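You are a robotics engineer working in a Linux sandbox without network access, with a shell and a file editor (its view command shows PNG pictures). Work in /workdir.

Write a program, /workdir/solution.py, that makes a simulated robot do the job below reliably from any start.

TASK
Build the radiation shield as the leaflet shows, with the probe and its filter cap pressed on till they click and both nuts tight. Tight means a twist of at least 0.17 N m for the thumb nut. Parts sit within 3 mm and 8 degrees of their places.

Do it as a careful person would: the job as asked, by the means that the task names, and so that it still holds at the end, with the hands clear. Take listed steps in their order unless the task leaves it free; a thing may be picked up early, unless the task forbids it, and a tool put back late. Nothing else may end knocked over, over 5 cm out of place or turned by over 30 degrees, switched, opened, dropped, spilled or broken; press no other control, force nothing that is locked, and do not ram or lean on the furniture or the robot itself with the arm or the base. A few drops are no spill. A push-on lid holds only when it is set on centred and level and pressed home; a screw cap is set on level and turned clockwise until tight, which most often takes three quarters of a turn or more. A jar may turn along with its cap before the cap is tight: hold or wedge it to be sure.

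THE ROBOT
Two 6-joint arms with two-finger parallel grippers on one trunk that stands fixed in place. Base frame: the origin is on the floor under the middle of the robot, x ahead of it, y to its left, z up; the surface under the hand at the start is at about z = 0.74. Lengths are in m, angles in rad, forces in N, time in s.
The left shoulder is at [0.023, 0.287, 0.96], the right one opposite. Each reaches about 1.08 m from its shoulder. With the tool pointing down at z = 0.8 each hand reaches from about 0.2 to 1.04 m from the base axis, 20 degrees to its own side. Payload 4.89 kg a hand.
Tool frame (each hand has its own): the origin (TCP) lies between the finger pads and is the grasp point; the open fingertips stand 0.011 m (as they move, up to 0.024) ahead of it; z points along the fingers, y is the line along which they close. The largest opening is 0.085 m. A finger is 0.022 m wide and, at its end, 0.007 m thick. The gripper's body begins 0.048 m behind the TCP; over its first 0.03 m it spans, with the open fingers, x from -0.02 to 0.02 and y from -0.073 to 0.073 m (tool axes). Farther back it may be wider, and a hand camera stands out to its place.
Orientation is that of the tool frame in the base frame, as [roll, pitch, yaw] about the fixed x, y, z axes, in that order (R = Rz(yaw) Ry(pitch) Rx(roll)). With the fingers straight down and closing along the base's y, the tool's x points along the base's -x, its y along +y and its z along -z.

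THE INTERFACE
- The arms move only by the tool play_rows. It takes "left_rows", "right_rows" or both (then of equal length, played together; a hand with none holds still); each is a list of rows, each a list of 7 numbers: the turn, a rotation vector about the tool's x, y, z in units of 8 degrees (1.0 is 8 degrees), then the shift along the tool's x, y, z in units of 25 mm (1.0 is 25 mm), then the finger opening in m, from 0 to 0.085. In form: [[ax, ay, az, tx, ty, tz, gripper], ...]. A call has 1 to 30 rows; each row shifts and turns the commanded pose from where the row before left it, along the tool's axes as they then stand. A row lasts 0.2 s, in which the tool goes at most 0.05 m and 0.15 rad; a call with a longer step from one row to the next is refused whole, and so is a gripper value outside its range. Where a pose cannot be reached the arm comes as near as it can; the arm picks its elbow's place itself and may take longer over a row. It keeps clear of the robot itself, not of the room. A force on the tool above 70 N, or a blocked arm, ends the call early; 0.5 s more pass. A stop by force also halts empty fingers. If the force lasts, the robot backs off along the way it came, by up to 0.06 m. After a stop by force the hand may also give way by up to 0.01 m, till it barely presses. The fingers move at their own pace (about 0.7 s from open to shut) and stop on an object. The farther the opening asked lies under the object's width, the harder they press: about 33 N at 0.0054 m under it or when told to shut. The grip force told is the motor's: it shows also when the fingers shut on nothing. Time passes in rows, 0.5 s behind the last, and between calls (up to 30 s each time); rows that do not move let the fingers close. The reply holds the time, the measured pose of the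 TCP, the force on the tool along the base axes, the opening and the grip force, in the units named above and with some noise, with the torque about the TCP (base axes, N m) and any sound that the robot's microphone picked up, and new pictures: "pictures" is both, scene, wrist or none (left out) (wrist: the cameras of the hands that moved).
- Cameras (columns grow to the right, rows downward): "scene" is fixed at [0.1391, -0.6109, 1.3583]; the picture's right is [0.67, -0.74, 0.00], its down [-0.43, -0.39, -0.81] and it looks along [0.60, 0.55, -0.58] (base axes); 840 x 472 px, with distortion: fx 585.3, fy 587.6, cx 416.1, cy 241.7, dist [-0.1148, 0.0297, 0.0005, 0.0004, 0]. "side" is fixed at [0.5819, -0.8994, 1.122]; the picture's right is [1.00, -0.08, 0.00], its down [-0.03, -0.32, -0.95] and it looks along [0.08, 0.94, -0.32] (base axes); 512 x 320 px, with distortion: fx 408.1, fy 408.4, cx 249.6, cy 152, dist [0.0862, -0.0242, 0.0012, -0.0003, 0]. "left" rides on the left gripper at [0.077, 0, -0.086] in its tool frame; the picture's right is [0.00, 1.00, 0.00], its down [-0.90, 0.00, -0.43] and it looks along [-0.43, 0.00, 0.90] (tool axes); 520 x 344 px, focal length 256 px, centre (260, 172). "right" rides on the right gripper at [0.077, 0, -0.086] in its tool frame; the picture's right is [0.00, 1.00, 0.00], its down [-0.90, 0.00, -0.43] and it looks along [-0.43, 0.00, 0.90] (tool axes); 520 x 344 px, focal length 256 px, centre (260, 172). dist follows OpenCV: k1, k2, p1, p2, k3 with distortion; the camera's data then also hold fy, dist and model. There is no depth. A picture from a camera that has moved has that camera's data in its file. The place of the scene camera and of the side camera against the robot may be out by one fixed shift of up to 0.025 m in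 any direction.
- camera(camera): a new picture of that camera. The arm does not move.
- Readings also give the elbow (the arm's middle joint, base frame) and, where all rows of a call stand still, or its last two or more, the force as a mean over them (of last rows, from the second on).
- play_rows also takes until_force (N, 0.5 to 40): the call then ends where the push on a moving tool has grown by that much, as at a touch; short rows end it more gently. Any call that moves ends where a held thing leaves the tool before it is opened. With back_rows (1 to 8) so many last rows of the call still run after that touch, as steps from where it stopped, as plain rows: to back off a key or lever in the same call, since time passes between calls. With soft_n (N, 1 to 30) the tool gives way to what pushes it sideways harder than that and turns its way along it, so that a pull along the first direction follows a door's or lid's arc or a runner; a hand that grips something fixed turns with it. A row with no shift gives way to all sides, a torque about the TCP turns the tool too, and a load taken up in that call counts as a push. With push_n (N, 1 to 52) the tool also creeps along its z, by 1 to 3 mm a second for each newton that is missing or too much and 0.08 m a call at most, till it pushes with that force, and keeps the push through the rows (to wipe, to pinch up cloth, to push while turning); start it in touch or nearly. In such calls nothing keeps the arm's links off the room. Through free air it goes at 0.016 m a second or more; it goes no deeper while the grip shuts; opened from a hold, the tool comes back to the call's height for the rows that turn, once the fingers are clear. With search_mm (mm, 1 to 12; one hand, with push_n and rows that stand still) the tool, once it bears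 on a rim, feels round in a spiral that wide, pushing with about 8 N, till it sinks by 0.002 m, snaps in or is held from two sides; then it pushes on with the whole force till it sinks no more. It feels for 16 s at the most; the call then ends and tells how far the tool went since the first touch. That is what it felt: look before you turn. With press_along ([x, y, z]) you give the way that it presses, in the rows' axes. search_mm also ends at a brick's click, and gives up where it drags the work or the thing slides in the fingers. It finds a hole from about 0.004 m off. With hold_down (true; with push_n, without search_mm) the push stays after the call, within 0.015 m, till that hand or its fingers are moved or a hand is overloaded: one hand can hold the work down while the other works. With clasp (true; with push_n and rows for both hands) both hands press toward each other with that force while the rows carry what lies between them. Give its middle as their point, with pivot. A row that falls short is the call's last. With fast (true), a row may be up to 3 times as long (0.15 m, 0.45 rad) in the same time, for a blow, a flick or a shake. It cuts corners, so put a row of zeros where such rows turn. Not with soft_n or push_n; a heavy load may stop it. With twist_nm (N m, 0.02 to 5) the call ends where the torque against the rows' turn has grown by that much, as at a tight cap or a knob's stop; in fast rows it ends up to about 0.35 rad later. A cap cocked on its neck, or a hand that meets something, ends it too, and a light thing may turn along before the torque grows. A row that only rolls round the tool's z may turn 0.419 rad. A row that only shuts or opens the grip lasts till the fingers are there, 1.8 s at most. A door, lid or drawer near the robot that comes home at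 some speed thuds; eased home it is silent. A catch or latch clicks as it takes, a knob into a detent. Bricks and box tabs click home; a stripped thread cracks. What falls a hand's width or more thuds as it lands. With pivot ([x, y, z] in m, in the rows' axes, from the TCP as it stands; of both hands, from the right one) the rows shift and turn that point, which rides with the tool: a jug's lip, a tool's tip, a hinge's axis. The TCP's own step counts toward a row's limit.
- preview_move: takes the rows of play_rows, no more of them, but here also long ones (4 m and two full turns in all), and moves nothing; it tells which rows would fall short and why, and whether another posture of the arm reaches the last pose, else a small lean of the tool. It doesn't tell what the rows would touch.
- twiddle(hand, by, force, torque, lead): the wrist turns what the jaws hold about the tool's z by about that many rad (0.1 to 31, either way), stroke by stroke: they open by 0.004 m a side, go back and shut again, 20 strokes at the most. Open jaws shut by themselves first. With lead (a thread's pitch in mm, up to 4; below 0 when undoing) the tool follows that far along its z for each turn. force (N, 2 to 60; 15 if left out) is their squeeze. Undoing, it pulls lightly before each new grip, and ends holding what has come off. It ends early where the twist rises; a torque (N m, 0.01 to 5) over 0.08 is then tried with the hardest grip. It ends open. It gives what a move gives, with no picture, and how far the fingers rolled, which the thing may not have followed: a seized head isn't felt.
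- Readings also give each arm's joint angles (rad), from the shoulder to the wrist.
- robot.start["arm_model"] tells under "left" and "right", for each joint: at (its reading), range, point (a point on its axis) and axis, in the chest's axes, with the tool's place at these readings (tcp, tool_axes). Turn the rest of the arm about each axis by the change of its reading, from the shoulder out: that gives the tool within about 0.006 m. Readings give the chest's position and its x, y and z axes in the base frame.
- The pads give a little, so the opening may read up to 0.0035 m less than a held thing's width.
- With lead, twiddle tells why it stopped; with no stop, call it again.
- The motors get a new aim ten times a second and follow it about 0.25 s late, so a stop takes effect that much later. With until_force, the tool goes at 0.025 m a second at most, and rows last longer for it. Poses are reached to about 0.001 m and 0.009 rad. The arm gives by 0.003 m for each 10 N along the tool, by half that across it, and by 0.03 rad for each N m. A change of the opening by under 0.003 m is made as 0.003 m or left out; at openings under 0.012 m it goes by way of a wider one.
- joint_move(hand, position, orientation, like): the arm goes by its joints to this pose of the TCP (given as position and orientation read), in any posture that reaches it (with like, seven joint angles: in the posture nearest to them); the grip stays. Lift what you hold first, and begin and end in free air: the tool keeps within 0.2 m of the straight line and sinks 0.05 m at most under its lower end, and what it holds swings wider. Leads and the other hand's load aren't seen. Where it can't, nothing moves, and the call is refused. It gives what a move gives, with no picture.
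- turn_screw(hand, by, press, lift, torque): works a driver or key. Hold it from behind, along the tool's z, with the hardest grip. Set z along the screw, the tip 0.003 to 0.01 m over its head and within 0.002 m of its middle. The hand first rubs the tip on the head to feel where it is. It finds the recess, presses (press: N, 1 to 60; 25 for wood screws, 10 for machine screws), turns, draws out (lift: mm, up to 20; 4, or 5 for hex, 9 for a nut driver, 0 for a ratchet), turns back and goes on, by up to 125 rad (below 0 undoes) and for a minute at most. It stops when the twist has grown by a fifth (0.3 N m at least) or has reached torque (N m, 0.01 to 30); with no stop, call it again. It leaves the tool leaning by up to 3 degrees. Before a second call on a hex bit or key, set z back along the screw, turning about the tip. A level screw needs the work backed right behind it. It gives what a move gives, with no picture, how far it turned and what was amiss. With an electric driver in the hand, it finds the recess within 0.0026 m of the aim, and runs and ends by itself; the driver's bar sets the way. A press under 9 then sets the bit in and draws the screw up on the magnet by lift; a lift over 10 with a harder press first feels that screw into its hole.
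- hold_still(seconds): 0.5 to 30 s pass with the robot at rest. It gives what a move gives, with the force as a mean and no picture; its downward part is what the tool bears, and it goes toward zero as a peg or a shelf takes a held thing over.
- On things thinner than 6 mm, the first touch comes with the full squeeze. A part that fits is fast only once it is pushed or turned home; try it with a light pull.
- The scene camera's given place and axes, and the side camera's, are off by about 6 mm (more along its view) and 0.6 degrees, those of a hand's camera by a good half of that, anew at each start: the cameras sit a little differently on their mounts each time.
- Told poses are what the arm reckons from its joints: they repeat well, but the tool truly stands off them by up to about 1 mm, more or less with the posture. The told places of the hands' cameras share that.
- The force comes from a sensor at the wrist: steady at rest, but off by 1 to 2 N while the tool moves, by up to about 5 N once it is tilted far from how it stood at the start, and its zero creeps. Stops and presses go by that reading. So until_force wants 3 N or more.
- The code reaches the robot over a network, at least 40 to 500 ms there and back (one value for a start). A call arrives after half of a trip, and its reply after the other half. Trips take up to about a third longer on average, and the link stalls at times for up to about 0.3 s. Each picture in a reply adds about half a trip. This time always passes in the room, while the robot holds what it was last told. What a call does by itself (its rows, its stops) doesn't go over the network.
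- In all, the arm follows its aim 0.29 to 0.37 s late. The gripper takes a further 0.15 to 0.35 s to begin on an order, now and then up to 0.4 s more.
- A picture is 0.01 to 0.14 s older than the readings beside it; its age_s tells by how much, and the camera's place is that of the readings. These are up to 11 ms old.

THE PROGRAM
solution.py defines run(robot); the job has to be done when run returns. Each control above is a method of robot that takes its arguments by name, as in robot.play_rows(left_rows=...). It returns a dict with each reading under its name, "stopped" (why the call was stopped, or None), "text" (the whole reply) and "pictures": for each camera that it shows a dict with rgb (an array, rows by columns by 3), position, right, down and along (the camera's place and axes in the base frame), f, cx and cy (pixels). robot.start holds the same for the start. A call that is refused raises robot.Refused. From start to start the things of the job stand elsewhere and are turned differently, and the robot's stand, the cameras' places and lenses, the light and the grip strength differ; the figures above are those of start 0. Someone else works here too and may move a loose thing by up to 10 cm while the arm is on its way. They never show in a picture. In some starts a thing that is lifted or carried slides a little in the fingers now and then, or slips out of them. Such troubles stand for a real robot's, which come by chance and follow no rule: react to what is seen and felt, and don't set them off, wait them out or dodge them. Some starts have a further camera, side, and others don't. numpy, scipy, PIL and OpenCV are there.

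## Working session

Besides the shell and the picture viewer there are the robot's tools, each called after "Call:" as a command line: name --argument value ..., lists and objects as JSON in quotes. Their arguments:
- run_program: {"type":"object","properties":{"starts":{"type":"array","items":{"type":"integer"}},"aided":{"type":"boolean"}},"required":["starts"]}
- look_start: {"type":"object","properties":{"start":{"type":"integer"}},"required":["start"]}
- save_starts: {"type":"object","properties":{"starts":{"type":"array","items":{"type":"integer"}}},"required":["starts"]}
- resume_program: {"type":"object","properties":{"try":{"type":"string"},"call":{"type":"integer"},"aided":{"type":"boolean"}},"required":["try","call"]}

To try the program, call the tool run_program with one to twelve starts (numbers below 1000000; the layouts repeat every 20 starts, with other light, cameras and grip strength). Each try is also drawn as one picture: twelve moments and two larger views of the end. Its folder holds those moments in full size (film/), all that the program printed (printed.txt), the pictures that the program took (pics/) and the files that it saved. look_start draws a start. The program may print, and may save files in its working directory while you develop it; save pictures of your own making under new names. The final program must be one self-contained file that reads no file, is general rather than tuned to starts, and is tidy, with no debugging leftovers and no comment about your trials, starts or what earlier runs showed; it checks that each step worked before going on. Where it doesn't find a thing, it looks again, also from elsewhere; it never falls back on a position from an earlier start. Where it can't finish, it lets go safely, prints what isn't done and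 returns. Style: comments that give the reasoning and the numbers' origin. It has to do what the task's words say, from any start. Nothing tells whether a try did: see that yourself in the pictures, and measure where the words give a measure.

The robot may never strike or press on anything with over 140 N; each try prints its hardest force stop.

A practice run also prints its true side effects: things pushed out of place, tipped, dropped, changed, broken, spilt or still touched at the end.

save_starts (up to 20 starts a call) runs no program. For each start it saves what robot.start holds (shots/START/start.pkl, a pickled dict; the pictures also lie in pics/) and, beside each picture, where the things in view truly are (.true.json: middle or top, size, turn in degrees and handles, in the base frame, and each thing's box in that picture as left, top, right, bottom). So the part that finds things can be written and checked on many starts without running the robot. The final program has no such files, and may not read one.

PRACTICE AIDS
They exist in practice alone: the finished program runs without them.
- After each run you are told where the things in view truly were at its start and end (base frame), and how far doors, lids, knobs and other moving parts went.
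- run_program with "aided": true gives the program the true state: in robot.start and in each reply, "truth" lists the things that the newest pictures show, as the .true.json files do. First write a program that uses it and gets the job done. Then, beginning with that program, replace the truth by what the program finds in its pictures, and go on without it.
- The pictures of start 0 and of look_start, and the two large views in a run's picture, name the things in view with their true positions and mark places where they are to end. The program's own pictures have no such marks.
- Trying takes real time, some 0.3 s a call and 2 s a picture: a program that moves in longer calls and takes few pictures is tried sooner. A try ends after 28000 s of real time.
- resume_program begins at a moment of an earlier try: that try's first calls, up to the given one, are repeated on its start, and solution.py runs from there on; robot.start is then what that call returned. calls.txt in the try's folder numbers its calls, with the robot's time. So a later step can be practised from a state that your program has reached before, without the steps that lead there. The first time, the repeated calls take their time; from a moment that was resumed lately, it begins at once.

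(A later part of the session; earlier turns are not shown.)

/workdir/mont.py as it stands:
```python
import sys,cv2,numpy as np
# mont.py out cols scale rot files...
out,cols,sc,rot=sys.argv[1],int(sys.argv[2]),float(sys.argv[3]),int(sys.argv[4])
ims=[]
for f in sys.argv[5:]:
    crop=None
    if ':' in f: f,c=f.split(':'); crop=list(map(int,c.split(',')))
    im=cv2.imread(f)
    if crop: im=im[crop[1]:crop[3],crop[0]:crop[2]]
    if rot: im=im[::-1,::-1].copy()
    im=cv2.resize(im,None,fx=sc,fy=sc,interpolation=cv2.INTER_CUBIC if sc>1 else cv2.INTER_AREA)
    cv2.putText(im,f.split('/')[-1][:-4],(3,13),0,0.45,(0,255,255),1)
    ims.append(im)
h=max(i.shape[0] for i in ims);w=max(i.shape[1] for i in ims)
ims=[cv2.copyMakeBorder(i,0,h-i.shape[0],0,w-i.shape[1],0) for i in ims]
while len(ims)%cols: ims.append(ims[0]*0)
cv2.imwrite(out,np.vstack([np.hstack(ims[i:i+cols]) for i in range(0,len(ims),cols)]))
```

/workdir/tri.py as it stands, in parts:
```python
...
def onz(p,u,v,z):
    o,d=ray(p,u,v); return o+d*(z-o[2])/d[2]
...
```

```bash
cd /workdir; cat runs/003*/printed.txt | cut -c1-600
```

```text
move right t 1.8 [ 0.5995 -0.2996  0.9495] err [-0.5  0.4 -0.5] [-0.2056 -0.115   0.2056] F [0.2, -0.4, -0.5] w 0.0852 0.2 None
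zero 2.7 [0.5995, -0.3001, 0.95] [3.141, 0.002, -3.138] [-0.026, 0.213, 0.0, 1.847, 2.061, 1.571, -0.03] 1.9
zero 3.7 [0.5995, -0.3001, 0.9499] [-3.14, 0.002, -3.138] [-0.026, 0.213, 0.0, 1.847, 2.061, 1.571, -0.03] 2.6
zero 4.7 [0.5995, -0.3001, 0.95] [-3.14, 0.002, -3.138] [-0.026, 0.213, 0.0, 1.847, 2.061, 1.571, -0.03] 3.3
zero 5.7 [0.5995, -0.3001, 0.95] [-3.14, 0.002, -3.138] [-0.026, 0.213, 0.0, 1.847, 2.061, 1.571, -0.03] 4.0
zero 6.7 [0.5995, -0.3001, 0.95] [-3.14, 0.002, -3.138] [-0.026, 0.213, 0.0, 1.847, 2.061, 1.571, -0.03] 5.3
zero 7.6 [0.5995, -0.3001, 0.95] [-3.14, 0.002, -3.138] [-0.026, 0.213, 0.0, 1.847, 2.061, 1.571, -0.03] 6.0
[ 0.5222 -0.3014  1.0354] [-0.0045  1.     -0.    ] [ 0.4332  0.0019 -0.9013] 6.5
[ 0.5222 -0.3014  1.0354] [-0.0045  1.     -0.    ] [ 0.4332  0.0019 -0.9013] 7.1
[ 0.5222 -0.3014  1.0354] [-0.0045  1.     -0.    ] [ 0.4332  0.0019 -0.9013] 7.7
x+.2 9.3 [0.5995, -0.3001, 0.95] [-3.14, 0.002, -3.138] [-0.026, 0.213, 0.0, 1.847, 2.061, 1.571, -0.03] 8.4
x+.2 10.3 [0.5995, -0.3001, 0.95] [-3.14, 0.002, -3.138] [-0.026, 0.213, 0.0, 1.847, 2.061, 1.571, -0.03] 9.1
x+.2 11.3 [0.5989, -0.2995, 0.9499] [-3.14, 0.004, -3.138] [-0.024, 0.211, 0.0, 1.848, 2.061, 1.573, -0.028] 9.8
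x+.2 12.3 [0.5983, -0.3001, 0.9501] [3.141, 0.004, -3.138] [-0.026, 0.209, 0.0, 1.85, 2.061, 1.571, -0.03] 10.9
x+.2 13.2 [0.5982, -0.3, 0.9501] [-3.14, 0.002, -3.138] [-0.026, 0.209, 0.0, 1.85, 2.061, 1.571, -0.03] 11.6
x+.2 14.2 [0.5982, -0.3, 0.9501] [-3.14, 0.002, -3.138] [-0.026, 0.209, 0.0, 1.85, 2.061, 1.571, -0.03] 12.3
x-.2 15.2 [0.5982, -0.3001, 0.9501] [-3.14, 0.002, -3.138] [-0.026, 0.209, 0.0, 1.85, 2.061, 1.571, -0.03] 13.0
x-.2 16.2 [0.5982, -0.3001, 0.9501] [-3.14, 0.002, -3.138] [-0.026, 0.209, 0.0, 1.85, 2.061, 1.571, -0.03] 13.7
x-.2 17.2 [0.5982, -0.3, 0.9501] [-3.14, 0.002, -3.138] [-0.026, 0.209, 0.0, 1.85, 2.061, 1.571, -0.03] 14.3
x-.2 18.1 [0.5991, -0.2995, 0.9499] [-3.14, 0.002, -3.138] [-0.024, 0.211, 0.0, 1.848, 2.061, 1.571, -0.03] 15.3
x-.2 19.1 [0.5992, -0.2995, 0.95] [-3.14, 0.002, -3.138] [-0.024, 0.211, 0.0, 1.848, 2.061, 1.571, -0.028] 16.0
x-.2 20.1 [0.5997, -0.3005, 0.9499] [3.141, 0.002, -3.138] [-0.026, 0.213, 0.0, 1.847, 2.061, 1.571, -0.03] 16.7
y+.2 21.1 [0.5997, -0.3005, 0.9499] [-3.14, 0.002, -3.138] [-0.026, 0.213, 0.0, 1.847, 2.061, 1.571, -0.03] 17.4
y+.2 22.1 [0.5997, -0.3005, 0.9499] [-3.14, 0.002, -3.138] [-0.026, 0.213, 0.0, 1.847, 2.061, 1.571, -0.03] 18.1
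y+.2 23.1 [0.5991, -0.2995, 0.9501] [-3.14, 0.004, -3.138] [-0.024, 0.211, 0.0, 1.848, 2.061, 1.573, -0.028] 18.8
y+.2 24.1 [0.5991, -0.2995, 0.95] [-3.14, 0.002, -3.138] [-0.024, 0.211, 0.0, 1.848, 2.061, 1.571, -0.028] 19.8
y+.2 25.0 [0.5991, -0.2995, 0.95] [-3.14, 0.002, -3.138] [-0.024, 0.211, 0.0, 1.848, 2.061, 1.571, -0.028] 20.5
y+.2 26.0 [0.5998, -0.2987, 0.9499] [-3.14, 0.002, -3.138] [-0.023, 0.213, 0.0, 1.845, 2.061, 1.573, -0.028] 21.2
y-.2 27.0 [0.5998, -0.2987, 0.95] [-3.14, 0.002, -3.138] [-0.023, 0.213, 0.0, 1.845, 2.061, 1.571, -0.028] 21.9
y-.2 28.0 [0.5998, -0.2987, 0.95] [-3.14, 0.002, -3.138] [-0.023, 0.213, 0.0, 1.845, 2.061, 1.571, -0.028] 22.6
y-.2 28.9 [0.5992, -0.2996, 0.95] [3.141, 0.004, -3.138] [-0.024, 0.211, 0.0, 1.848, 2.061, 1.571, -0.028] 23.4
y-.2 29.9 [0.5992, -0.2996, 0.9499] [-3.14, 0.002, -3.138] [-0.024, 0.211, 0.0, 1.848, 2.061, 1.571, -0.028] 24.4
y-.2 30.9 [0.5998, -0.3, 0.9499] [3.141, 0.002, -3.138] [-0.026, 0.213, 0.0, 1.847, 2.061, 1.571, -0.03] 25.1
y-.2 31.9 [0.5997, -0.2998, 0.95] [-3.14, 0.002, -3.138] [-0.026, 0.211, 0.0, 1.847, 2.061, 1.571, -0.03] 26.0
big 33.3 [0.5245, -0.2246, 0.8752] [-3.138, 0.004, -3.138] [0.131, 0.215, 0.0, 2.075, 2.293, 1.574, 0.127] 27.0
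zero 34.3 [0.5245, -0.2248, 0.8752] [3.141, 0.004, -3.138] [0.129, 0.215, 0.0, 2.075, 2.293, 1.571, 0.124] 27.7
back 35.6 [0.5991, -0.3001, 0.9507] [3.14, 0.002, -3.138] [-0.026, 0.211, 0.0, 1.847, 2.058, 1.569, -0.031] 28.9
zero 36.6 [0.599, -0.2998, 0.9505] [-3.14, 0.002, -3.138] [-0.026, 0.209, 0.0, 1.848, 2.061, 1.573, -0.03] 29.7
big 38.0 [0.5242, -0.2247, 0.8753] [-3.138, 0.004, -3.138] [0.131, 0.213, 0.0, 2.077, 2.293, 1.574, 0.126] 30.7
zero 39.0 [0.5245, -0.2251, 0.8755] [-3.141, 0.004, -3.138] [0.127, 0.213, 0.0, 2.077, 2.292, 1.571, 0.124] 31.4
back 40.4 [0.5991, -0.3004, 0.9501] [3.14, 0.002, -3.138] [-0.028, 0.211, 0.0, 1.847, 2.059, 1.569, -0.031] 32.4
zero 41.3 [0.599, -0.3002, 0.95] [-3.14, 0.002, -3.138] [-0.026, 0.211, 0.0, 1.848, 2.061, 1.573, -0.03] 33.4
big 42.7 [0.524, -0.2253, 0.8749] [-3.138, 0.004, -3.138] [0.129, 0.213, 0.0, 2.079, 2.295, 1.574, 0.126] 34.4
zero 43.7 [0.5243, -0.2257, 0.8751] [3.141, 0.004, -3.138] [0.127, 0.213, 0.0, 2.077, 2.293, 1.571, 0.124] 35.1
back 45.1 [0.5993, -0.3004, 0.9498] [3.14, 0.002, -3.138] [-0.028, 0.211, 0.0, 1.847, 2.059, 1.569, -0.031] 36.2
zero 46.1 [0.5992, -0.3002, 0.9498] [-3.14, 0.002, -3.138] [-0.026, 0.211, 0.0, 1.847, 2.061, 1.573, -0.03] 36.9
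turnshift 47.4 [0.5595, -0.2995, 0.9497] [-3.141, 0.002, 3.002] [-0.028, 0.124, 0.0, 1.953, 2.079, 1.571, 0.112] 38.2
shut 49.4 [0.5594, -0.2995, 0.9497] [-3.141, 0.002, 3.002] [-0.028, 0.124, 0.0, 1.953, 2.079, 1.571, 0.112] 40.0
time: 49.4
left_position: [0.5403, 0.1488, 1.085]
left_orientation: [-3.142, -0.002, -3.14]
left_force: [-0.5, -0.1, -0.4]
left_mean force: [-0.48, -0.12, -0.35]
left_ft_torque: [0.02, -0.08, -0.01]
left_width: 0.0852
left_grasp_force: 0.1
left_joint angles: [0.269, 0.112, 0.0, 1.6, 1.71, 1.571, 0.271]
left_elbow: [0.104, 0.4008, 1.382]
right_position: [0.5594, -0.2995, 0.9497]
right_orientation: [-3.141, 0.002, 3.002]
right_force: [0.1, -0.5, -0.3]
right_mean force: [0.02, -0.43, -0.21]
right_ft_torque: [0.08, 0.0, 0.01]
right_width: 0.0
right_grasp_force: 23.5
right_joint angles: [-0.028, 0.124, 0.0, 1.953, 2.079, 1.571, 0.112]
right_elbow: [0.1129, -0.4141, 1.3818]
right joints allow a turn about the tool's z of: [2.793, -3.142]
chest position: [0.0001, -0.0, 0.96]
chest axes: [[1.0, 0.0, 0.0], [0.0, 1.0, 0.0], [0.0, 0.0, 1.0]]
{'stopped': None, 'text': 'right hand would fall short: row 1 (row 1: joint 3 at its end (1 is at the shoulder); short by 0.104 m and 0.0 rad; no clear posture reaches the last pose from here)', 'right hand would fall short': 'row 1 (row 1: joint 3 at its end (1 is at the shoulder); short by 0.104 m and 0.0 rad; no clear posture reaches the last pose from here)', 'pictures': {}}
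```

View /workdir/v/a.png

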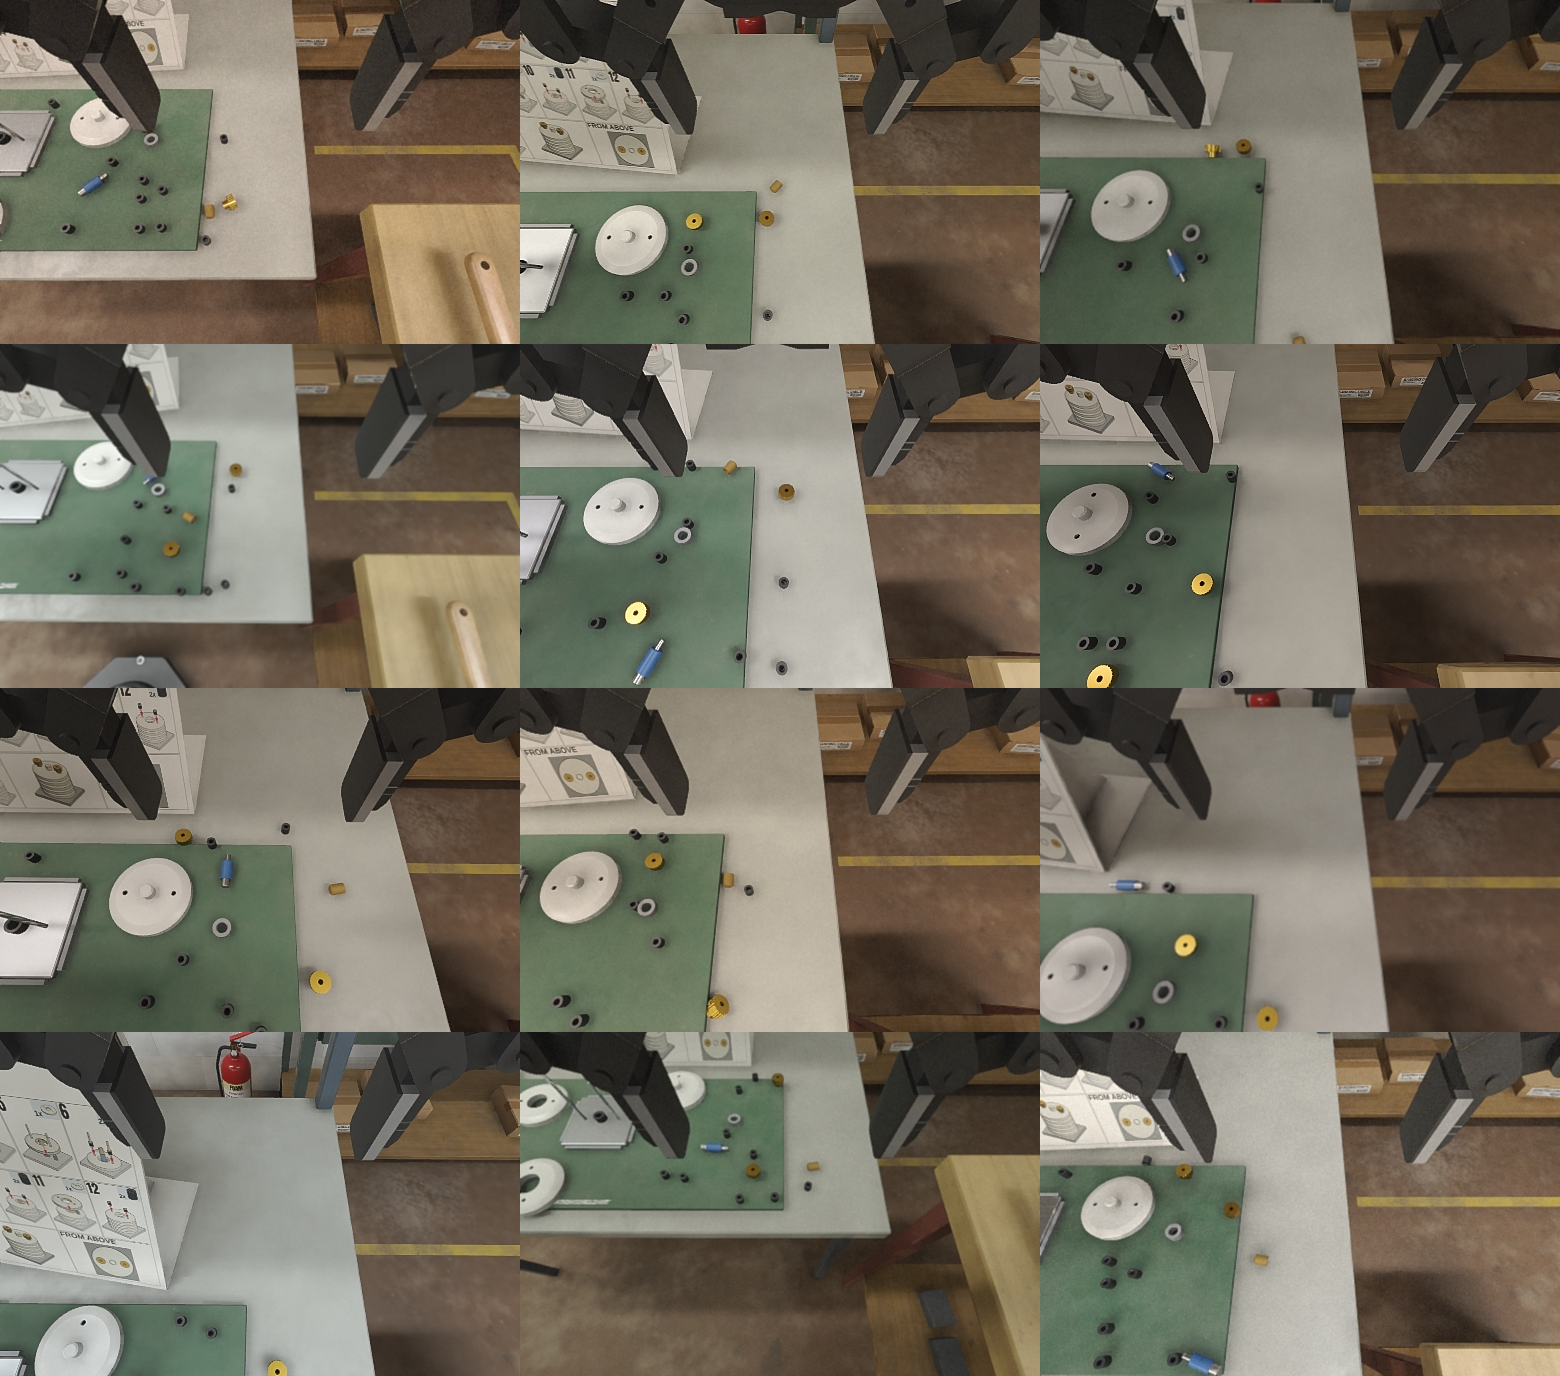

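```bash
cd /workdir; python3 -c "
from tri import *
np.set_printoptions(precision=4,suppress=True)
P=pickle.load(open('shots/9/start.pkl','rb'))['pictures']
s=P['scene']
for n,u,v,z in [('leafBL',1259,145,.74),('leafBR',1388,260,.74),('sock',1228,217,.765),('nut1',1327,281,.765),('ring',1331,306,.76),('cap',1343,409,.748),('nut2',1422,350,.755),('probe',1304,319,.758),('roof',1308,245,.76),('rag',1165,100,.76)]:
    print(n,onz(s,u-840,v,z))
import json
for t in json.load(open('shots/9/pics/000_scene.true.json'))['things']: print(t['name'],t['centre'])
"
mkdir -p src; cat > lib1.py <<'E'
import numpy as np, cv2, pickle, time
from scipy.spatial.transform import Rotation as Rot
np.set_printoptions(precision=4,suppress=True,linewidth=160)
DOWN=np.diag([-1.,1,-1])
def rot(v): return Rot.from_rotvec(v).as_matrix()
def rz(a): return rot([0,0,a])
def ry(a): return rot([0,a,0])
def rx(a): return rot([a,0,0])
def unit(v): return v/np.linalg.norm(v)
D=np.pi/180
CAM_P=np.array([0.077,0,-0.086]); CAM_A=np.array([-0.43,0,0.903])
LOG=[]
class Hand:
    def __init__(s,robot,h):
        s.r=robot; s.h=h; s.last=robot.start; s.g=min(0.085,s.last[h+'_width']); s.p,s.R=s.pose()
        s.sg=1 if h=='right' else -1; s.b=np.array([0.06,-0.42*s.sg,0.96])
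    def pose(s):
        return np.array(s.last[s.h+'_position']),Rot.from_euler('xyz',s.last[s.h+'_orientation']).as_matrix()
    def wrist(s,p,z):
        W=p-0.242*z; d=W-s.b; az=np.arctan2(d[1],d[0])-s.sg*np.arcsin(0.134/np.hypot(d[0],d[1]))
        n=np.array([-np.sin(az),np.cos(az),0]); u=unit(np.cross(z,n))
        return u,np.linalg.norm(d-0.1*u-0.134*s.sg*n)
    def roll(s,p,R):
        u,_=s.wrist(p,R[:,2]); return np.arctan2(np.cross(-u,R[:,0])@R[:,2],-u@R[:,0])
    def frame(s,p,z,roll):
        u,_=s.wrist(p,z); x=rot(z*roll)@-u; return np.c_[x,np.cross(z,x),z]
    def rows(s,p,R,step=0.045,turn=0.14):
        r0,r1=s.roll(s.p,s.R),s.roll(p,R)
        n=max(1,int(np.ceil(np.linalg.norm(p-s.p)/step)))
        while True:
            out=[];pp,RR=s.p,s.R
            for t in np.arange(1,n+1)/n:
                q=s.p+(p-s.p)*t; Q=s.frame(q,unit(s.R[:,2]*(1-t)+R[:,2]*t),r0+(r1-r0)*t)
                out.append([*(Rot.from_matrix(RR.T@Q).as_rotvec()/(8*D)),*(RR.T@(q-pp)/0.025),s.g]); pp,RR=q,Q
            m=np.linalg.norm(np.array(out)[:,:3],axis=1).max()*8*D
            if m<=turn: break
            n=max(n+1,int(n*m/turn))
        s.p,s.R=p,R
        return np.array(out).tolist()
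    def play(s,rows,tag='',**kw):
        pics=kw.pop('pictures',None)
        for i in range(0,len(rows),30):
            k=dict(kw)
            if pics and i+30>=len(rows): k['pictures']=pics
            s.last=s.r.play_rows(**{s.h+'_rows':rows[i:i+30]},**k)
            if s.last['stopped']: break
        LOG.append((s.h,tag,s.last))
        return s.last
    def show(s,tag=''):
        p1,R1=s.pose(); h=s.h; L=s.last
        extra=[l for l in L['text'].split('\n') if not l.startswith(('left_','right_','chest','time','left joints','right joints'))]
        print(h[0],tag,'t',L['time'],p1,'err',np.round((p1-s.p)*1000,1),np.round(Rot.from_matrix(R1@s.R.T).as_rotvec()/D,1),'F',L[h+'_force'],L[h+'_ft_torque'],'w',L[h+'_width'],L[h+'_grasp_force'],L['stopped'] or '',extra or '')
    def move(s,p=None,R=None,g=None,step=0.045,turn=0.14,rest=0,tag='',**kw):
        p=s.p if p is None else np.array(p,float); R=s.R if R is None else R
        if s.wrist(p,R[:,2])[1]>0.81: print('out of reach',tag); return
        if g is not None: s.g=g
        s.play(s.rows(p,R,step,turn)+[[0]*6+[s.g]]*rest,tag,**kw)
        s.show(tag)
        p1,R1=s.pose()
        if s.last['stopped'] or np.linalg.norm(p1-s.p)>0.002: s.p=p1
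        return s.last
    def look(s,target,dist,R,tag=''):
        return s.move(np.array(target)-R@CAM_A*dist-R@CAM_P,R,rest=2,tag=tag,pictures='wrist')
def dump(): pickle.dump(LOG,open('log.pkl','wb'))
E
```

```text
leafBL [0.68  0.194 0.74 ]
leafBR [ 0.6286 -0.2386  0.74  ]
sock [0.4591 0.0061 0.765 ]
nut1 [ 0.4898 -0.2261  0.765 ]
ring [ 0.4608 -0.2668  0.76  ]
cap [ 0.352  -0.4077  0.748 ]
nut2 [ 0.5105 -0.4121  0.755 ]
probe [ 0.4109 -0.2593  0.758 ]
roof [ 0.5277 -0.1378  0.76  ]
rag [0.6063 0.4737 0.76  ]
rod spacer [0.578, 0.011, 0.757]
rod spacer [0.535, 0.019, 0.757]
louvre plate [0.313, 0.311, 0.757]
rod spacer [0.341, -0.323, 0.757]
rod spacer [0.285, -0.19, 0.757]
louvre plate [0.295, 0.157, 0.757]
rod spacer [0.557, -0.277, 0.757]
rod spacer [0.293, -0.362, 0.757]
louvre plate [0.552, 0.29, 0.757]
rod spacer [0.44, -0.193, 0.757]
rod spacer [0.35, -0.198, 0.757]
louvre plate [0.495, 0.135, 0.757]
rod spacer [0.299, -0.225, 0.757]
rod spacer [0.542, -0.322, 0.757]
shield roof [0.521, -0.143, 0.763]
air probe [0.405, -0.264, 0.758]
```

```bash
cd /workdir; cat lib1.py > solution.py; cat >> solution.py <<'E'
def run(robot):
    L,R=Hand(robot,'left'),Hand(robot,'right')
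    print(L.roll(L.p,L.R),robot.start['left_joint angles'],R.roll(R.p,R.R),robot.start['right_joint angles'])
    def orbit(H,t,dist,tag,views=((0,0),(80,0),(-80,0),(-40,35),(40,35),(0,-20))):
        for yaw,pitch in views:
            H.look(t,dist+(0.02 if pitch>0 else 0),rz(yaw*D)@ry(pitch*D)@DOWN,tag)
    orbit(L,[0.313,0.311,0.76],0.17,'plate')
    L.move([0.45,0.45,1.0],DOWN)
    R.move([0.42,-0.3,0.98],DOWN)
    orbit(R,[0.405,-0.264,0.758],0.15,'probe')
    orbit(R,[0.345,-0.41,0.748],0.15,'cap',((0,0),(80,0),(-80,0),(-140,0),(0,35)))
    orbit(R,[0.505,-0.41,0.755],0.15,'nut',((0,0),(80,0),(-80,0),(0,-25)))
    R.move([0.48,-0.3,0.98],DOWN)
    orbit(R,[0.521,-0.143,0.765],0.19,'roof',((0,0),(80,0),(40,-25)))
    R.move([0.48,-0.14,0.98],DOWN)
    orbit(R,[0.455,0,0.81],0.23,'base',((0,0),(80,0),(160,0),(-80,0),(0,25),(0,-25),(40,-40)))
    R.move([0.4,-0.1,0.98],DOWN)
    R.move([0.45,-0.45,0.98],DOWN)
    R.move([0.62,-0.45,0.82],DOWN)
    for g in (0.085,0.06,0.04,0.025,0.013,0.0):
        R.move(g=g,rest=3,tag='fingers',pictures='wrist')
    # the right hand as the left camera sees it
    R.move([0.45,-0.3,1.0],DOWN)
    R.move([0.40,-0.1,0.95],DOWN)
    L.move([0.40,0.3,1.05],rz(-90*D)@DOWN)
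    L.look([0.40,-0.1,1.0],0.22,rz(-90*D)@ry(-60*D)@DOWN,'handview')
    for yaw,gs in ((0,(0.0,)),(90,(0.0,0.016,0.036,0.06,0.085)),(-90,(0.016,))):
        for g in gs:
            R.move(R=rz(yaw*D)@DOWN,g=g,rest=4,tag='shown')
            L.move(tag='handview',pictures='wrist')
    dump()
E
```

```text
(no output)
```

Call:
run_program --starts '[9]'

```text
start 9: the program ran to its end; ended at 178 s after 63 calls; force stops 0; side effects: none; picture: runs/004_start9/film.png
truly, at the start (base frame, m): rod spacer middle [0.578, 0.011, 0.757], turned 12.0 degrees; rod spacer middle [0.535, 0.019, 0.757], turned -8.0 degrees; louvre plate middle [0.313, 0.311, 0.757], turned 94.0 degrees; rod spacer middle [0.341, -0.323, 0.757], turned 66.0 degrees; rod spacer middle [0.285, -0.19, 0.757], turned 8.0 degrees; louvre plate middle [0.295, 0.157, 0.757], turned 115.0 degrees; rod spacer middle [0.557, -0.277, 0.757], turned 142.0 degrees; rod spacer middle [0.293, -0.362, 0.757], turned 57.0 degrees; louvre plate middle [0.552, 0.29, 0.757], turned -70.0 degrees; rod spacer middle [0.44, -0.193, 0.757], turned -139.0 degrees; rod spacer middle [0.35, -0.198, 0.757], turned 85.0 degrees; louvre plate middle [0.495, 0.135, 0.757], turned -90.0 degrees; rod spacer middle [0.299, -0.225, 0.757], turned -49.0 degrees; rod spacer middle [0.542, -0.322, 0.757], turned -153.0 degrees; shield roof middle [0.521, -0.143, 0.763], turned -179.0 degrees; air probe middle [0.405, -0.264, 0.758], turned 103.0 degrees
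truly, at the end (base frame, m): rod spacer middle [0.578, 0.011, 0.757], turned 12.0 degrees; rod spacer middle [0.535, 0.019, 0.757], turned -8.0 degrees; louvre plate middle [0.313, 0.311, 0.757], turned 94.0 degrees; rod spacer middle [0.341, -0.323, 0.757], turned 66.0 degrees; rod spacer middle [0.285, -0.19, 0.757], turned 8.0 degrees; louvre plate middle [0.295, 0.157, 0.757], turned 115.0 degrees; rod spacer middle [0.557, -0.277, 0.757], turned 142.0 degrees; rod spacer middle [0.293, -0.362, 0.757], turned 57.0 degrees; louvre plate middle [0.552, 0.29, 0.757], turned -70.0 degrees; rod spacer middle [0.44, -0.193, 0.757], turned -139.0 degrees; rod spacer middle [0.35, -0.198, 0.757], turned 85.0 degrees; louvre plate middle [0.495, 0.135, 0.757], turned -90.0 degrees; rod spacer middle [0.299, -0.225, 0.757], turned -49.0 degrees; rod spacer middle [0.542, -0.322, 0.757], turned -153.0 degrees; shield roof middle [0.521, -0.143, 0.763], turned -179.0 degrees; air probe middle [0.405, -0.264, 0.758], turned 103.0 degrees
0.2] F [-0.5, 0.3, -0.6] [-0.07, -0.09, -0.01] w 0.0 22.8  
r  t 139.9 [ 0.4493 -0.2995  0.9988] err [-0.7  0.5 -1.2] [ 0.  -0.2  0. ] F [-0.3, 0.1, -0.3] [-0.02, -0.05, -0.01] w 0.0 22.6  
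r  t 142.0 [ 0.3996 -0.0995  0.9491] err [-0.4  0.5 -0.9] [0.1 0.  0. ] F [0.2, 0.2, -0.6] [-0.04, 0.0, 0.0] w 0.0 23.2  
l  t 145.3 [0.5091 0.3362 1.0918] err [109.1  36.2  41.8] [-12.3  18.5  16.7] F [1.2, 0.3, -1.1] [-0.09, 0.23, -0.06] w 0.0853 0.1  
l handview t 148.6 [ 0.4995 -0.0122  1.1355] err [ 99.5 -18.6  94.4] [-12.4  18.5  16.7] F [0.8, 0.2, -0.8] [-0.09, 0.04, -0.16] w 0.0853 0.1  
r shown t 150.5 [ 0.3992 -0.0996  0.949 ] err [-0.8  0.4 -1. ] [-0. -0.  0.] F [0.1, -0.3, 0.1] [0.03, -0.01, -0.01] w 0.0 22.5  
l handview t 151.6 [ 0.4996 -0.0121  1.1355] err [0.1 0.1 0. ] [-12.4  18.5  16.8] F [1.1, 0.4, -0.8] [-0.1, 0.05, -0.19] w 0.0853 0.0  
r shown t 155.8 [ 0.3992 -0.0995  0.9492] err [-0.8  0.5 -0.8] [ 0.   0.1 -0.1] F [0.1, 0.8, 0.0] [-0.13, 0.0, -0.01] w 0.0 22.7  
l handview t 156.9 [ 0.4996 -0.0122  1.1354] err [ 0.1  0.  -0.1] [-12.4  18.5  16.8] F [0.8, 0.2, -0.9] [-0.11, 0.04, -0.16] w 0.0853 0.1  
r shown t 159.2 [ 0.3992 -0.0995  0.9492] err [-0.8  0.5 -0.8] [ 0.   0.  -0.1] F [0.2, 0.1, 0.0] [-0.05, 0.01, -0.01] w 0.016 0.1  
l handview t 160.3 [ 0.4996 -0.0122  1.1355] err [0.1 0.  0. ] [-12.4  18.5  16.8] F [0.9, 0.2, -0.8] [-0.09, 0.05, -0.17] w 0.0853 0.1  
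r shown t 162.7 [ 0.3992 -0.0995  0.9492] err [-0.8  0.5 -0.8] [ 0.   0.1 -0.1] F [-0.2, 0.2, -0.5] [-0.05, -0.04, -0.01] w 0.0359 0.2  
l handview t 163.8 [ 0.4996 -0.0122  1.1354] err [ 0.1  0.  -0.1] [-12.4  18.5  16.8] F [1.1, 0.4, -1.0] [-0.13, 0.06, -0.2] w 0.0853 0.0  
r shown t 166.2 [ 0.3992 -0.0995  0.9492] err [-0.8  0.5 -0.8] [ 0.   0.1 -0.1] F [-0.1, 0.4, -0.2] [-0.08, -0.02, -0.01] w 0.0601 0.0  
l handview t 167.2 [ 0.4996 -0.0122  1.1355] err [0.1 0.  0. ] [-12.4  18.5  16.8] F [1.1, 0.4, -1.0] [-0.12, 0.06, -0.19] w 0.0853 0.0  
r shown t 169.6 [ 0.3992 -0.0995  0.9492] err [-0.8  0.5 -0.8] [ 0.   0.  -0.1] F [0.1, 0.7, -0.4] [-0.12, 0.0, -0.01] w 0.0848 0.1  
l handview t 170.7 [ 0.4996 -0.0122  1.1355] err [0.1 0.  0. ] [-12.4  18.5  16.8] F [0.8, 0.4, -0.7] [-0.09, 0.04, -0.16] w 0.0853 0.2  
r shown t 177.1 [ 0.3994 -0.0995  0.9494] err [-0.6  0.5 -0.6] [-0.1  0.1 -0.1] F [-0.2, 1.0, -0.4] [-0.17, -0.05, -0.02] w 0.016 0.0  
l handview t 178.2 [ 0.4996 -0.0122  1.1354] err [ 0.1  0.  -0.1] [-12.4  18.5  16.8] F [1.1, 0.4, -0.9] [-0.11, 0.05, -0.19] w 0.0853 0.0
```

```bash
cd /workdir; head -12 runs/004*/printed.txt | cut -c1-200; grep -c . runs/004*/printed.txt; grep -v "^[lr] .* $" runs/004*/printed.txt | head;  ls runs/004*/pics/*.png | xargs -n1 basename | tr '\n' ' '; python3 -c "
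import pickle,numpy as np
from scipy.spatial.transform import Rotation as Rot
np.set_printoptions(precision=4,suppress=True,linewidth=160)
for h,tag,d in pickle.load(open('runs/004_start9/log.pkl','rb'))[:16]:
    if not d['pictures']: continue
    p=d['pictures'][h]; R=Rot.from_euler('xyz',d[h+'_orientation']).as_matrix()
    print(h,tag,R.T@(p['position']-d[h+'_position']),R.T@p['along'],R.T@p['right'],p['age_s'])
"
```

```text
-0.253426696056333 [0.255, 0.098, 0.0, 1.635, 1.735, 1.571, 0.255] -0.178290488840869 [-0.18, 0.148, 0.0, 1.576, 1.726, 1.573, -0.18]
l plate t 3.0 [0.3166 0.31   0.827 ] err [-0.3 -1.  -0.5] [ 0.  -0.1 -0. ] F [0.4, -0.4, 0.1] [0.06, 0.06, 0.01] w 0.0853 0.0  
l plate t 6.4 [0.3132 0.314  0.827 ] err [-0.5 -0.8 -0.5] [ 0.1 -0.1 -0.1] F [0.9, 0.7, -0.2] [-0.08, 0.12, 0.01] w 0.0853 0.0  
l plate t 11.8 [0.3135 0.3065 0.8271] err [-0.2 -0.7 -0.4] [-0.1  0.1  0.1] F [0.7, 0.6, -0.8] [-0.08, 0.09, 0.01] w 0.0853 0.1  
l plate t 14.7 [0.3478 0.2809 0.8321] err [ 0.2 -1.  -0.7] [-0.1 -0.2 -0. ] F [0.9, 0.2, -0.2] [-0.04, 0.15, 0.05] w 0.0853 0.1  
l plate t 18.3 [0.3474 0.3387 0.8319] err [-0.2 -1.4 -0.9] [ 0.  -0.1 -0. ] F [1.0, -0.1, -0.6] [-0.02, 0.18, -0.09] w 0.0853 0.1  
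l plate t 20.7 [0.314  0.321  0.8274] err [20.4 10.   2.6] [-12.5  18.3  16.7] F [1.1, 0.3, -0.4] [-0.03, 0.15, -0.02] w 0.0853 0.0  ["left hand out of reach, approached as far as the arm can: row 7 (
l  t 22.9 [0.4449 0.5194 0.9197] err [ -5.1  69.4 -80.3] [-12.4  18.4  16.8] F [1.1, 0.7, -0.4] [-0.11, 0.16, -0.01] w 0.0853 0.1  
r  t 25.0 [ 0.4193 -0.3002  0.9796] err [-0.7 -0.2 -0.4] [ 0.  -0.  -0.1] F [0.2, -0.4, 0.1] [0.05, 0.02, 0.0] w 0.0853 0.1  
r probe t 27.0 [ 0.4169 -0.2645  0.8076] err [-0.6 -0.5  0.1] [ 0.1  0.1 -0. ] F [-0.3, 0.4, 0.7] [-0.07, -0.04, 0.01] w 0.0853 0.1  
r probe t 30.4 [ 0.4077 -0.252   0.8075] err [ 0.5 -0.3  0. ] [-0.2  0.1 -0.1] F [0.3, 0.1, -0.1] [-0.02, 0.02, 0.0] w 0.0853 0.1  
r probe t 35.8 [ 0.4068 -0.2765  0.8079] err [-0.4 -0.2  0.4] [ 0.1 -0.2  0.2] F [-0.1, 0.2, -0.1] [-0.04, -0.01, 0.0] w 0.0853 0.0  
63
-0.253426696056333 [0.255, 0.098, 0.0, 1.635, 1.735, 1.571, 0.255] -0.178290488840869 [-0.18, 0.148, 0.0, 1.576, 1.726, 1.573, -0.18]
l plate t 20.7 [0.314  0.321  0.8274] err [20.4 10.   2.6] [-12.5  18.3  16.7] F [1.1, 0.3, -0.4] [-0.03, 0.15, -0.02] w 0.0853 0.0  ["left hand out of reach, approached as far as the arm can: row 7 (row 7: the arm would meet the robot's body; short by 0.005 m and 0.105 rad)"]
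000_left.png 000_right.png 000_scene.png 000_side.png 001_left.png 002_left.png 004_left.png 006_left.png 007_left.png 009_left.png 013_right.png 014_right.png 016_right.png 018_right.png 019_right.png 021_right.png 022_right.png 024_right.png 025_right.png 027_right.png 028_right.png 030_right.png 031_right.png 033_right.png 035_right.png 038_right.png 039_right.png 041_right.png 043_right.png 045_right.png 046_right.png 050_right.png 051_right.png 052_right.png 054_right.png 059_right.png 060_right.png 061_right.png 063_right.png 064_right.png 065_right.png 070_left.png 073_left.png 075_left.png 078_left.png 080_left.png 083_left.png 085_left.png 088_left.png left plate [ 0.0761  0.     -0.0863] [-0.43   -0.0013  0.9028] [0.     1.     0.0013] 0.103
left plate [ 0.0766 -0.0009 -0.0867] [-0.4284 -0.0007  0.9036] [-0.0002  1.      0.0007] 0.077
left plate [ 0.0768  0.0008 -0.0865] [-0.4303 -0.0004  0.9027] [-0.0006  1.      0.0001] 0.072
left plate [ 0.0766  0.0008 -0.0865] [-0.4309 -0.0008  0.9024] [-0.      1.      0.0009] 0.103
left plate [ 0.0763 -0.0002 -0.0869] [-0.4301 -0.0013  0.9027] [-0.0007  0.9999  0.0012] 0.087
left plate [ 0.0761 -0.0001 -0.0866] [-0.4295 -0.001   0.903 ] [-0.0008  1.      0.0007] 0.086
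right probe [ 0.0762  0.0004 -0.0858] [-0.4299 -0.0013  0.9028] [-0.0001  1.      0.0013] 0.083
right probe [ 0.0761 -0.0004 -0.0858] [-0.4303 -0.0002  0.9027] [0.0001 1.0001 0.0003] 0.091
right probe [ 0.0776  0.0005 -0.0858] [-0.431  -0.0008  0.9023] [-0.0006  1.      0.0006] 0.095
right probe [ 0.0765  0.0007 -0.0861] [-0.4313 -0.0006  0.9022] [-0.0005  1.      0.0004] 0.104
right probe [ 0.0761  0.0005 -0.0863] [-0.4301 -0.0012  0.9028] [-0.0009  1.      0.0009] 0.101
right probe [ 0.0765  0.0006 -0.0858] [-0.4307 -0.0006  0.9024] [0.0002 1.     0.0008] 0.095
right cap [ 0.0764  0.0006 -0.0856] [-0.4307 -0.0016  0.9025] [-0.0006  1.      0.0016] 0.095
right cap [ 0.0761 -0.0002 -0.0855] [-0.4298 -0.001   0.9029] [-0.0008  1.      0.0008] 0.103
```

```bash
cd /workdir; P=runs/004_start9/pics; python3 mont.py v/a.png 3 1.1 1 $P/0{43,45,46,50,51,52,54,62,64,65,63,70}_*.png 2>/dev/null || python3 mont.py v/a.png 3 1.1 1 $P/0{43,45,46,50,51,52,54,61,64,65,63,70}_*.png;  python3 mont.py v/b.png 5 3.2 1 $(for n in 13 14 16 18 19 22 24 25 27 28 30 31 33 35 21; do echo $P/0${n}_right.png:210,122,310,222; done)
```

```text
(no output)
```

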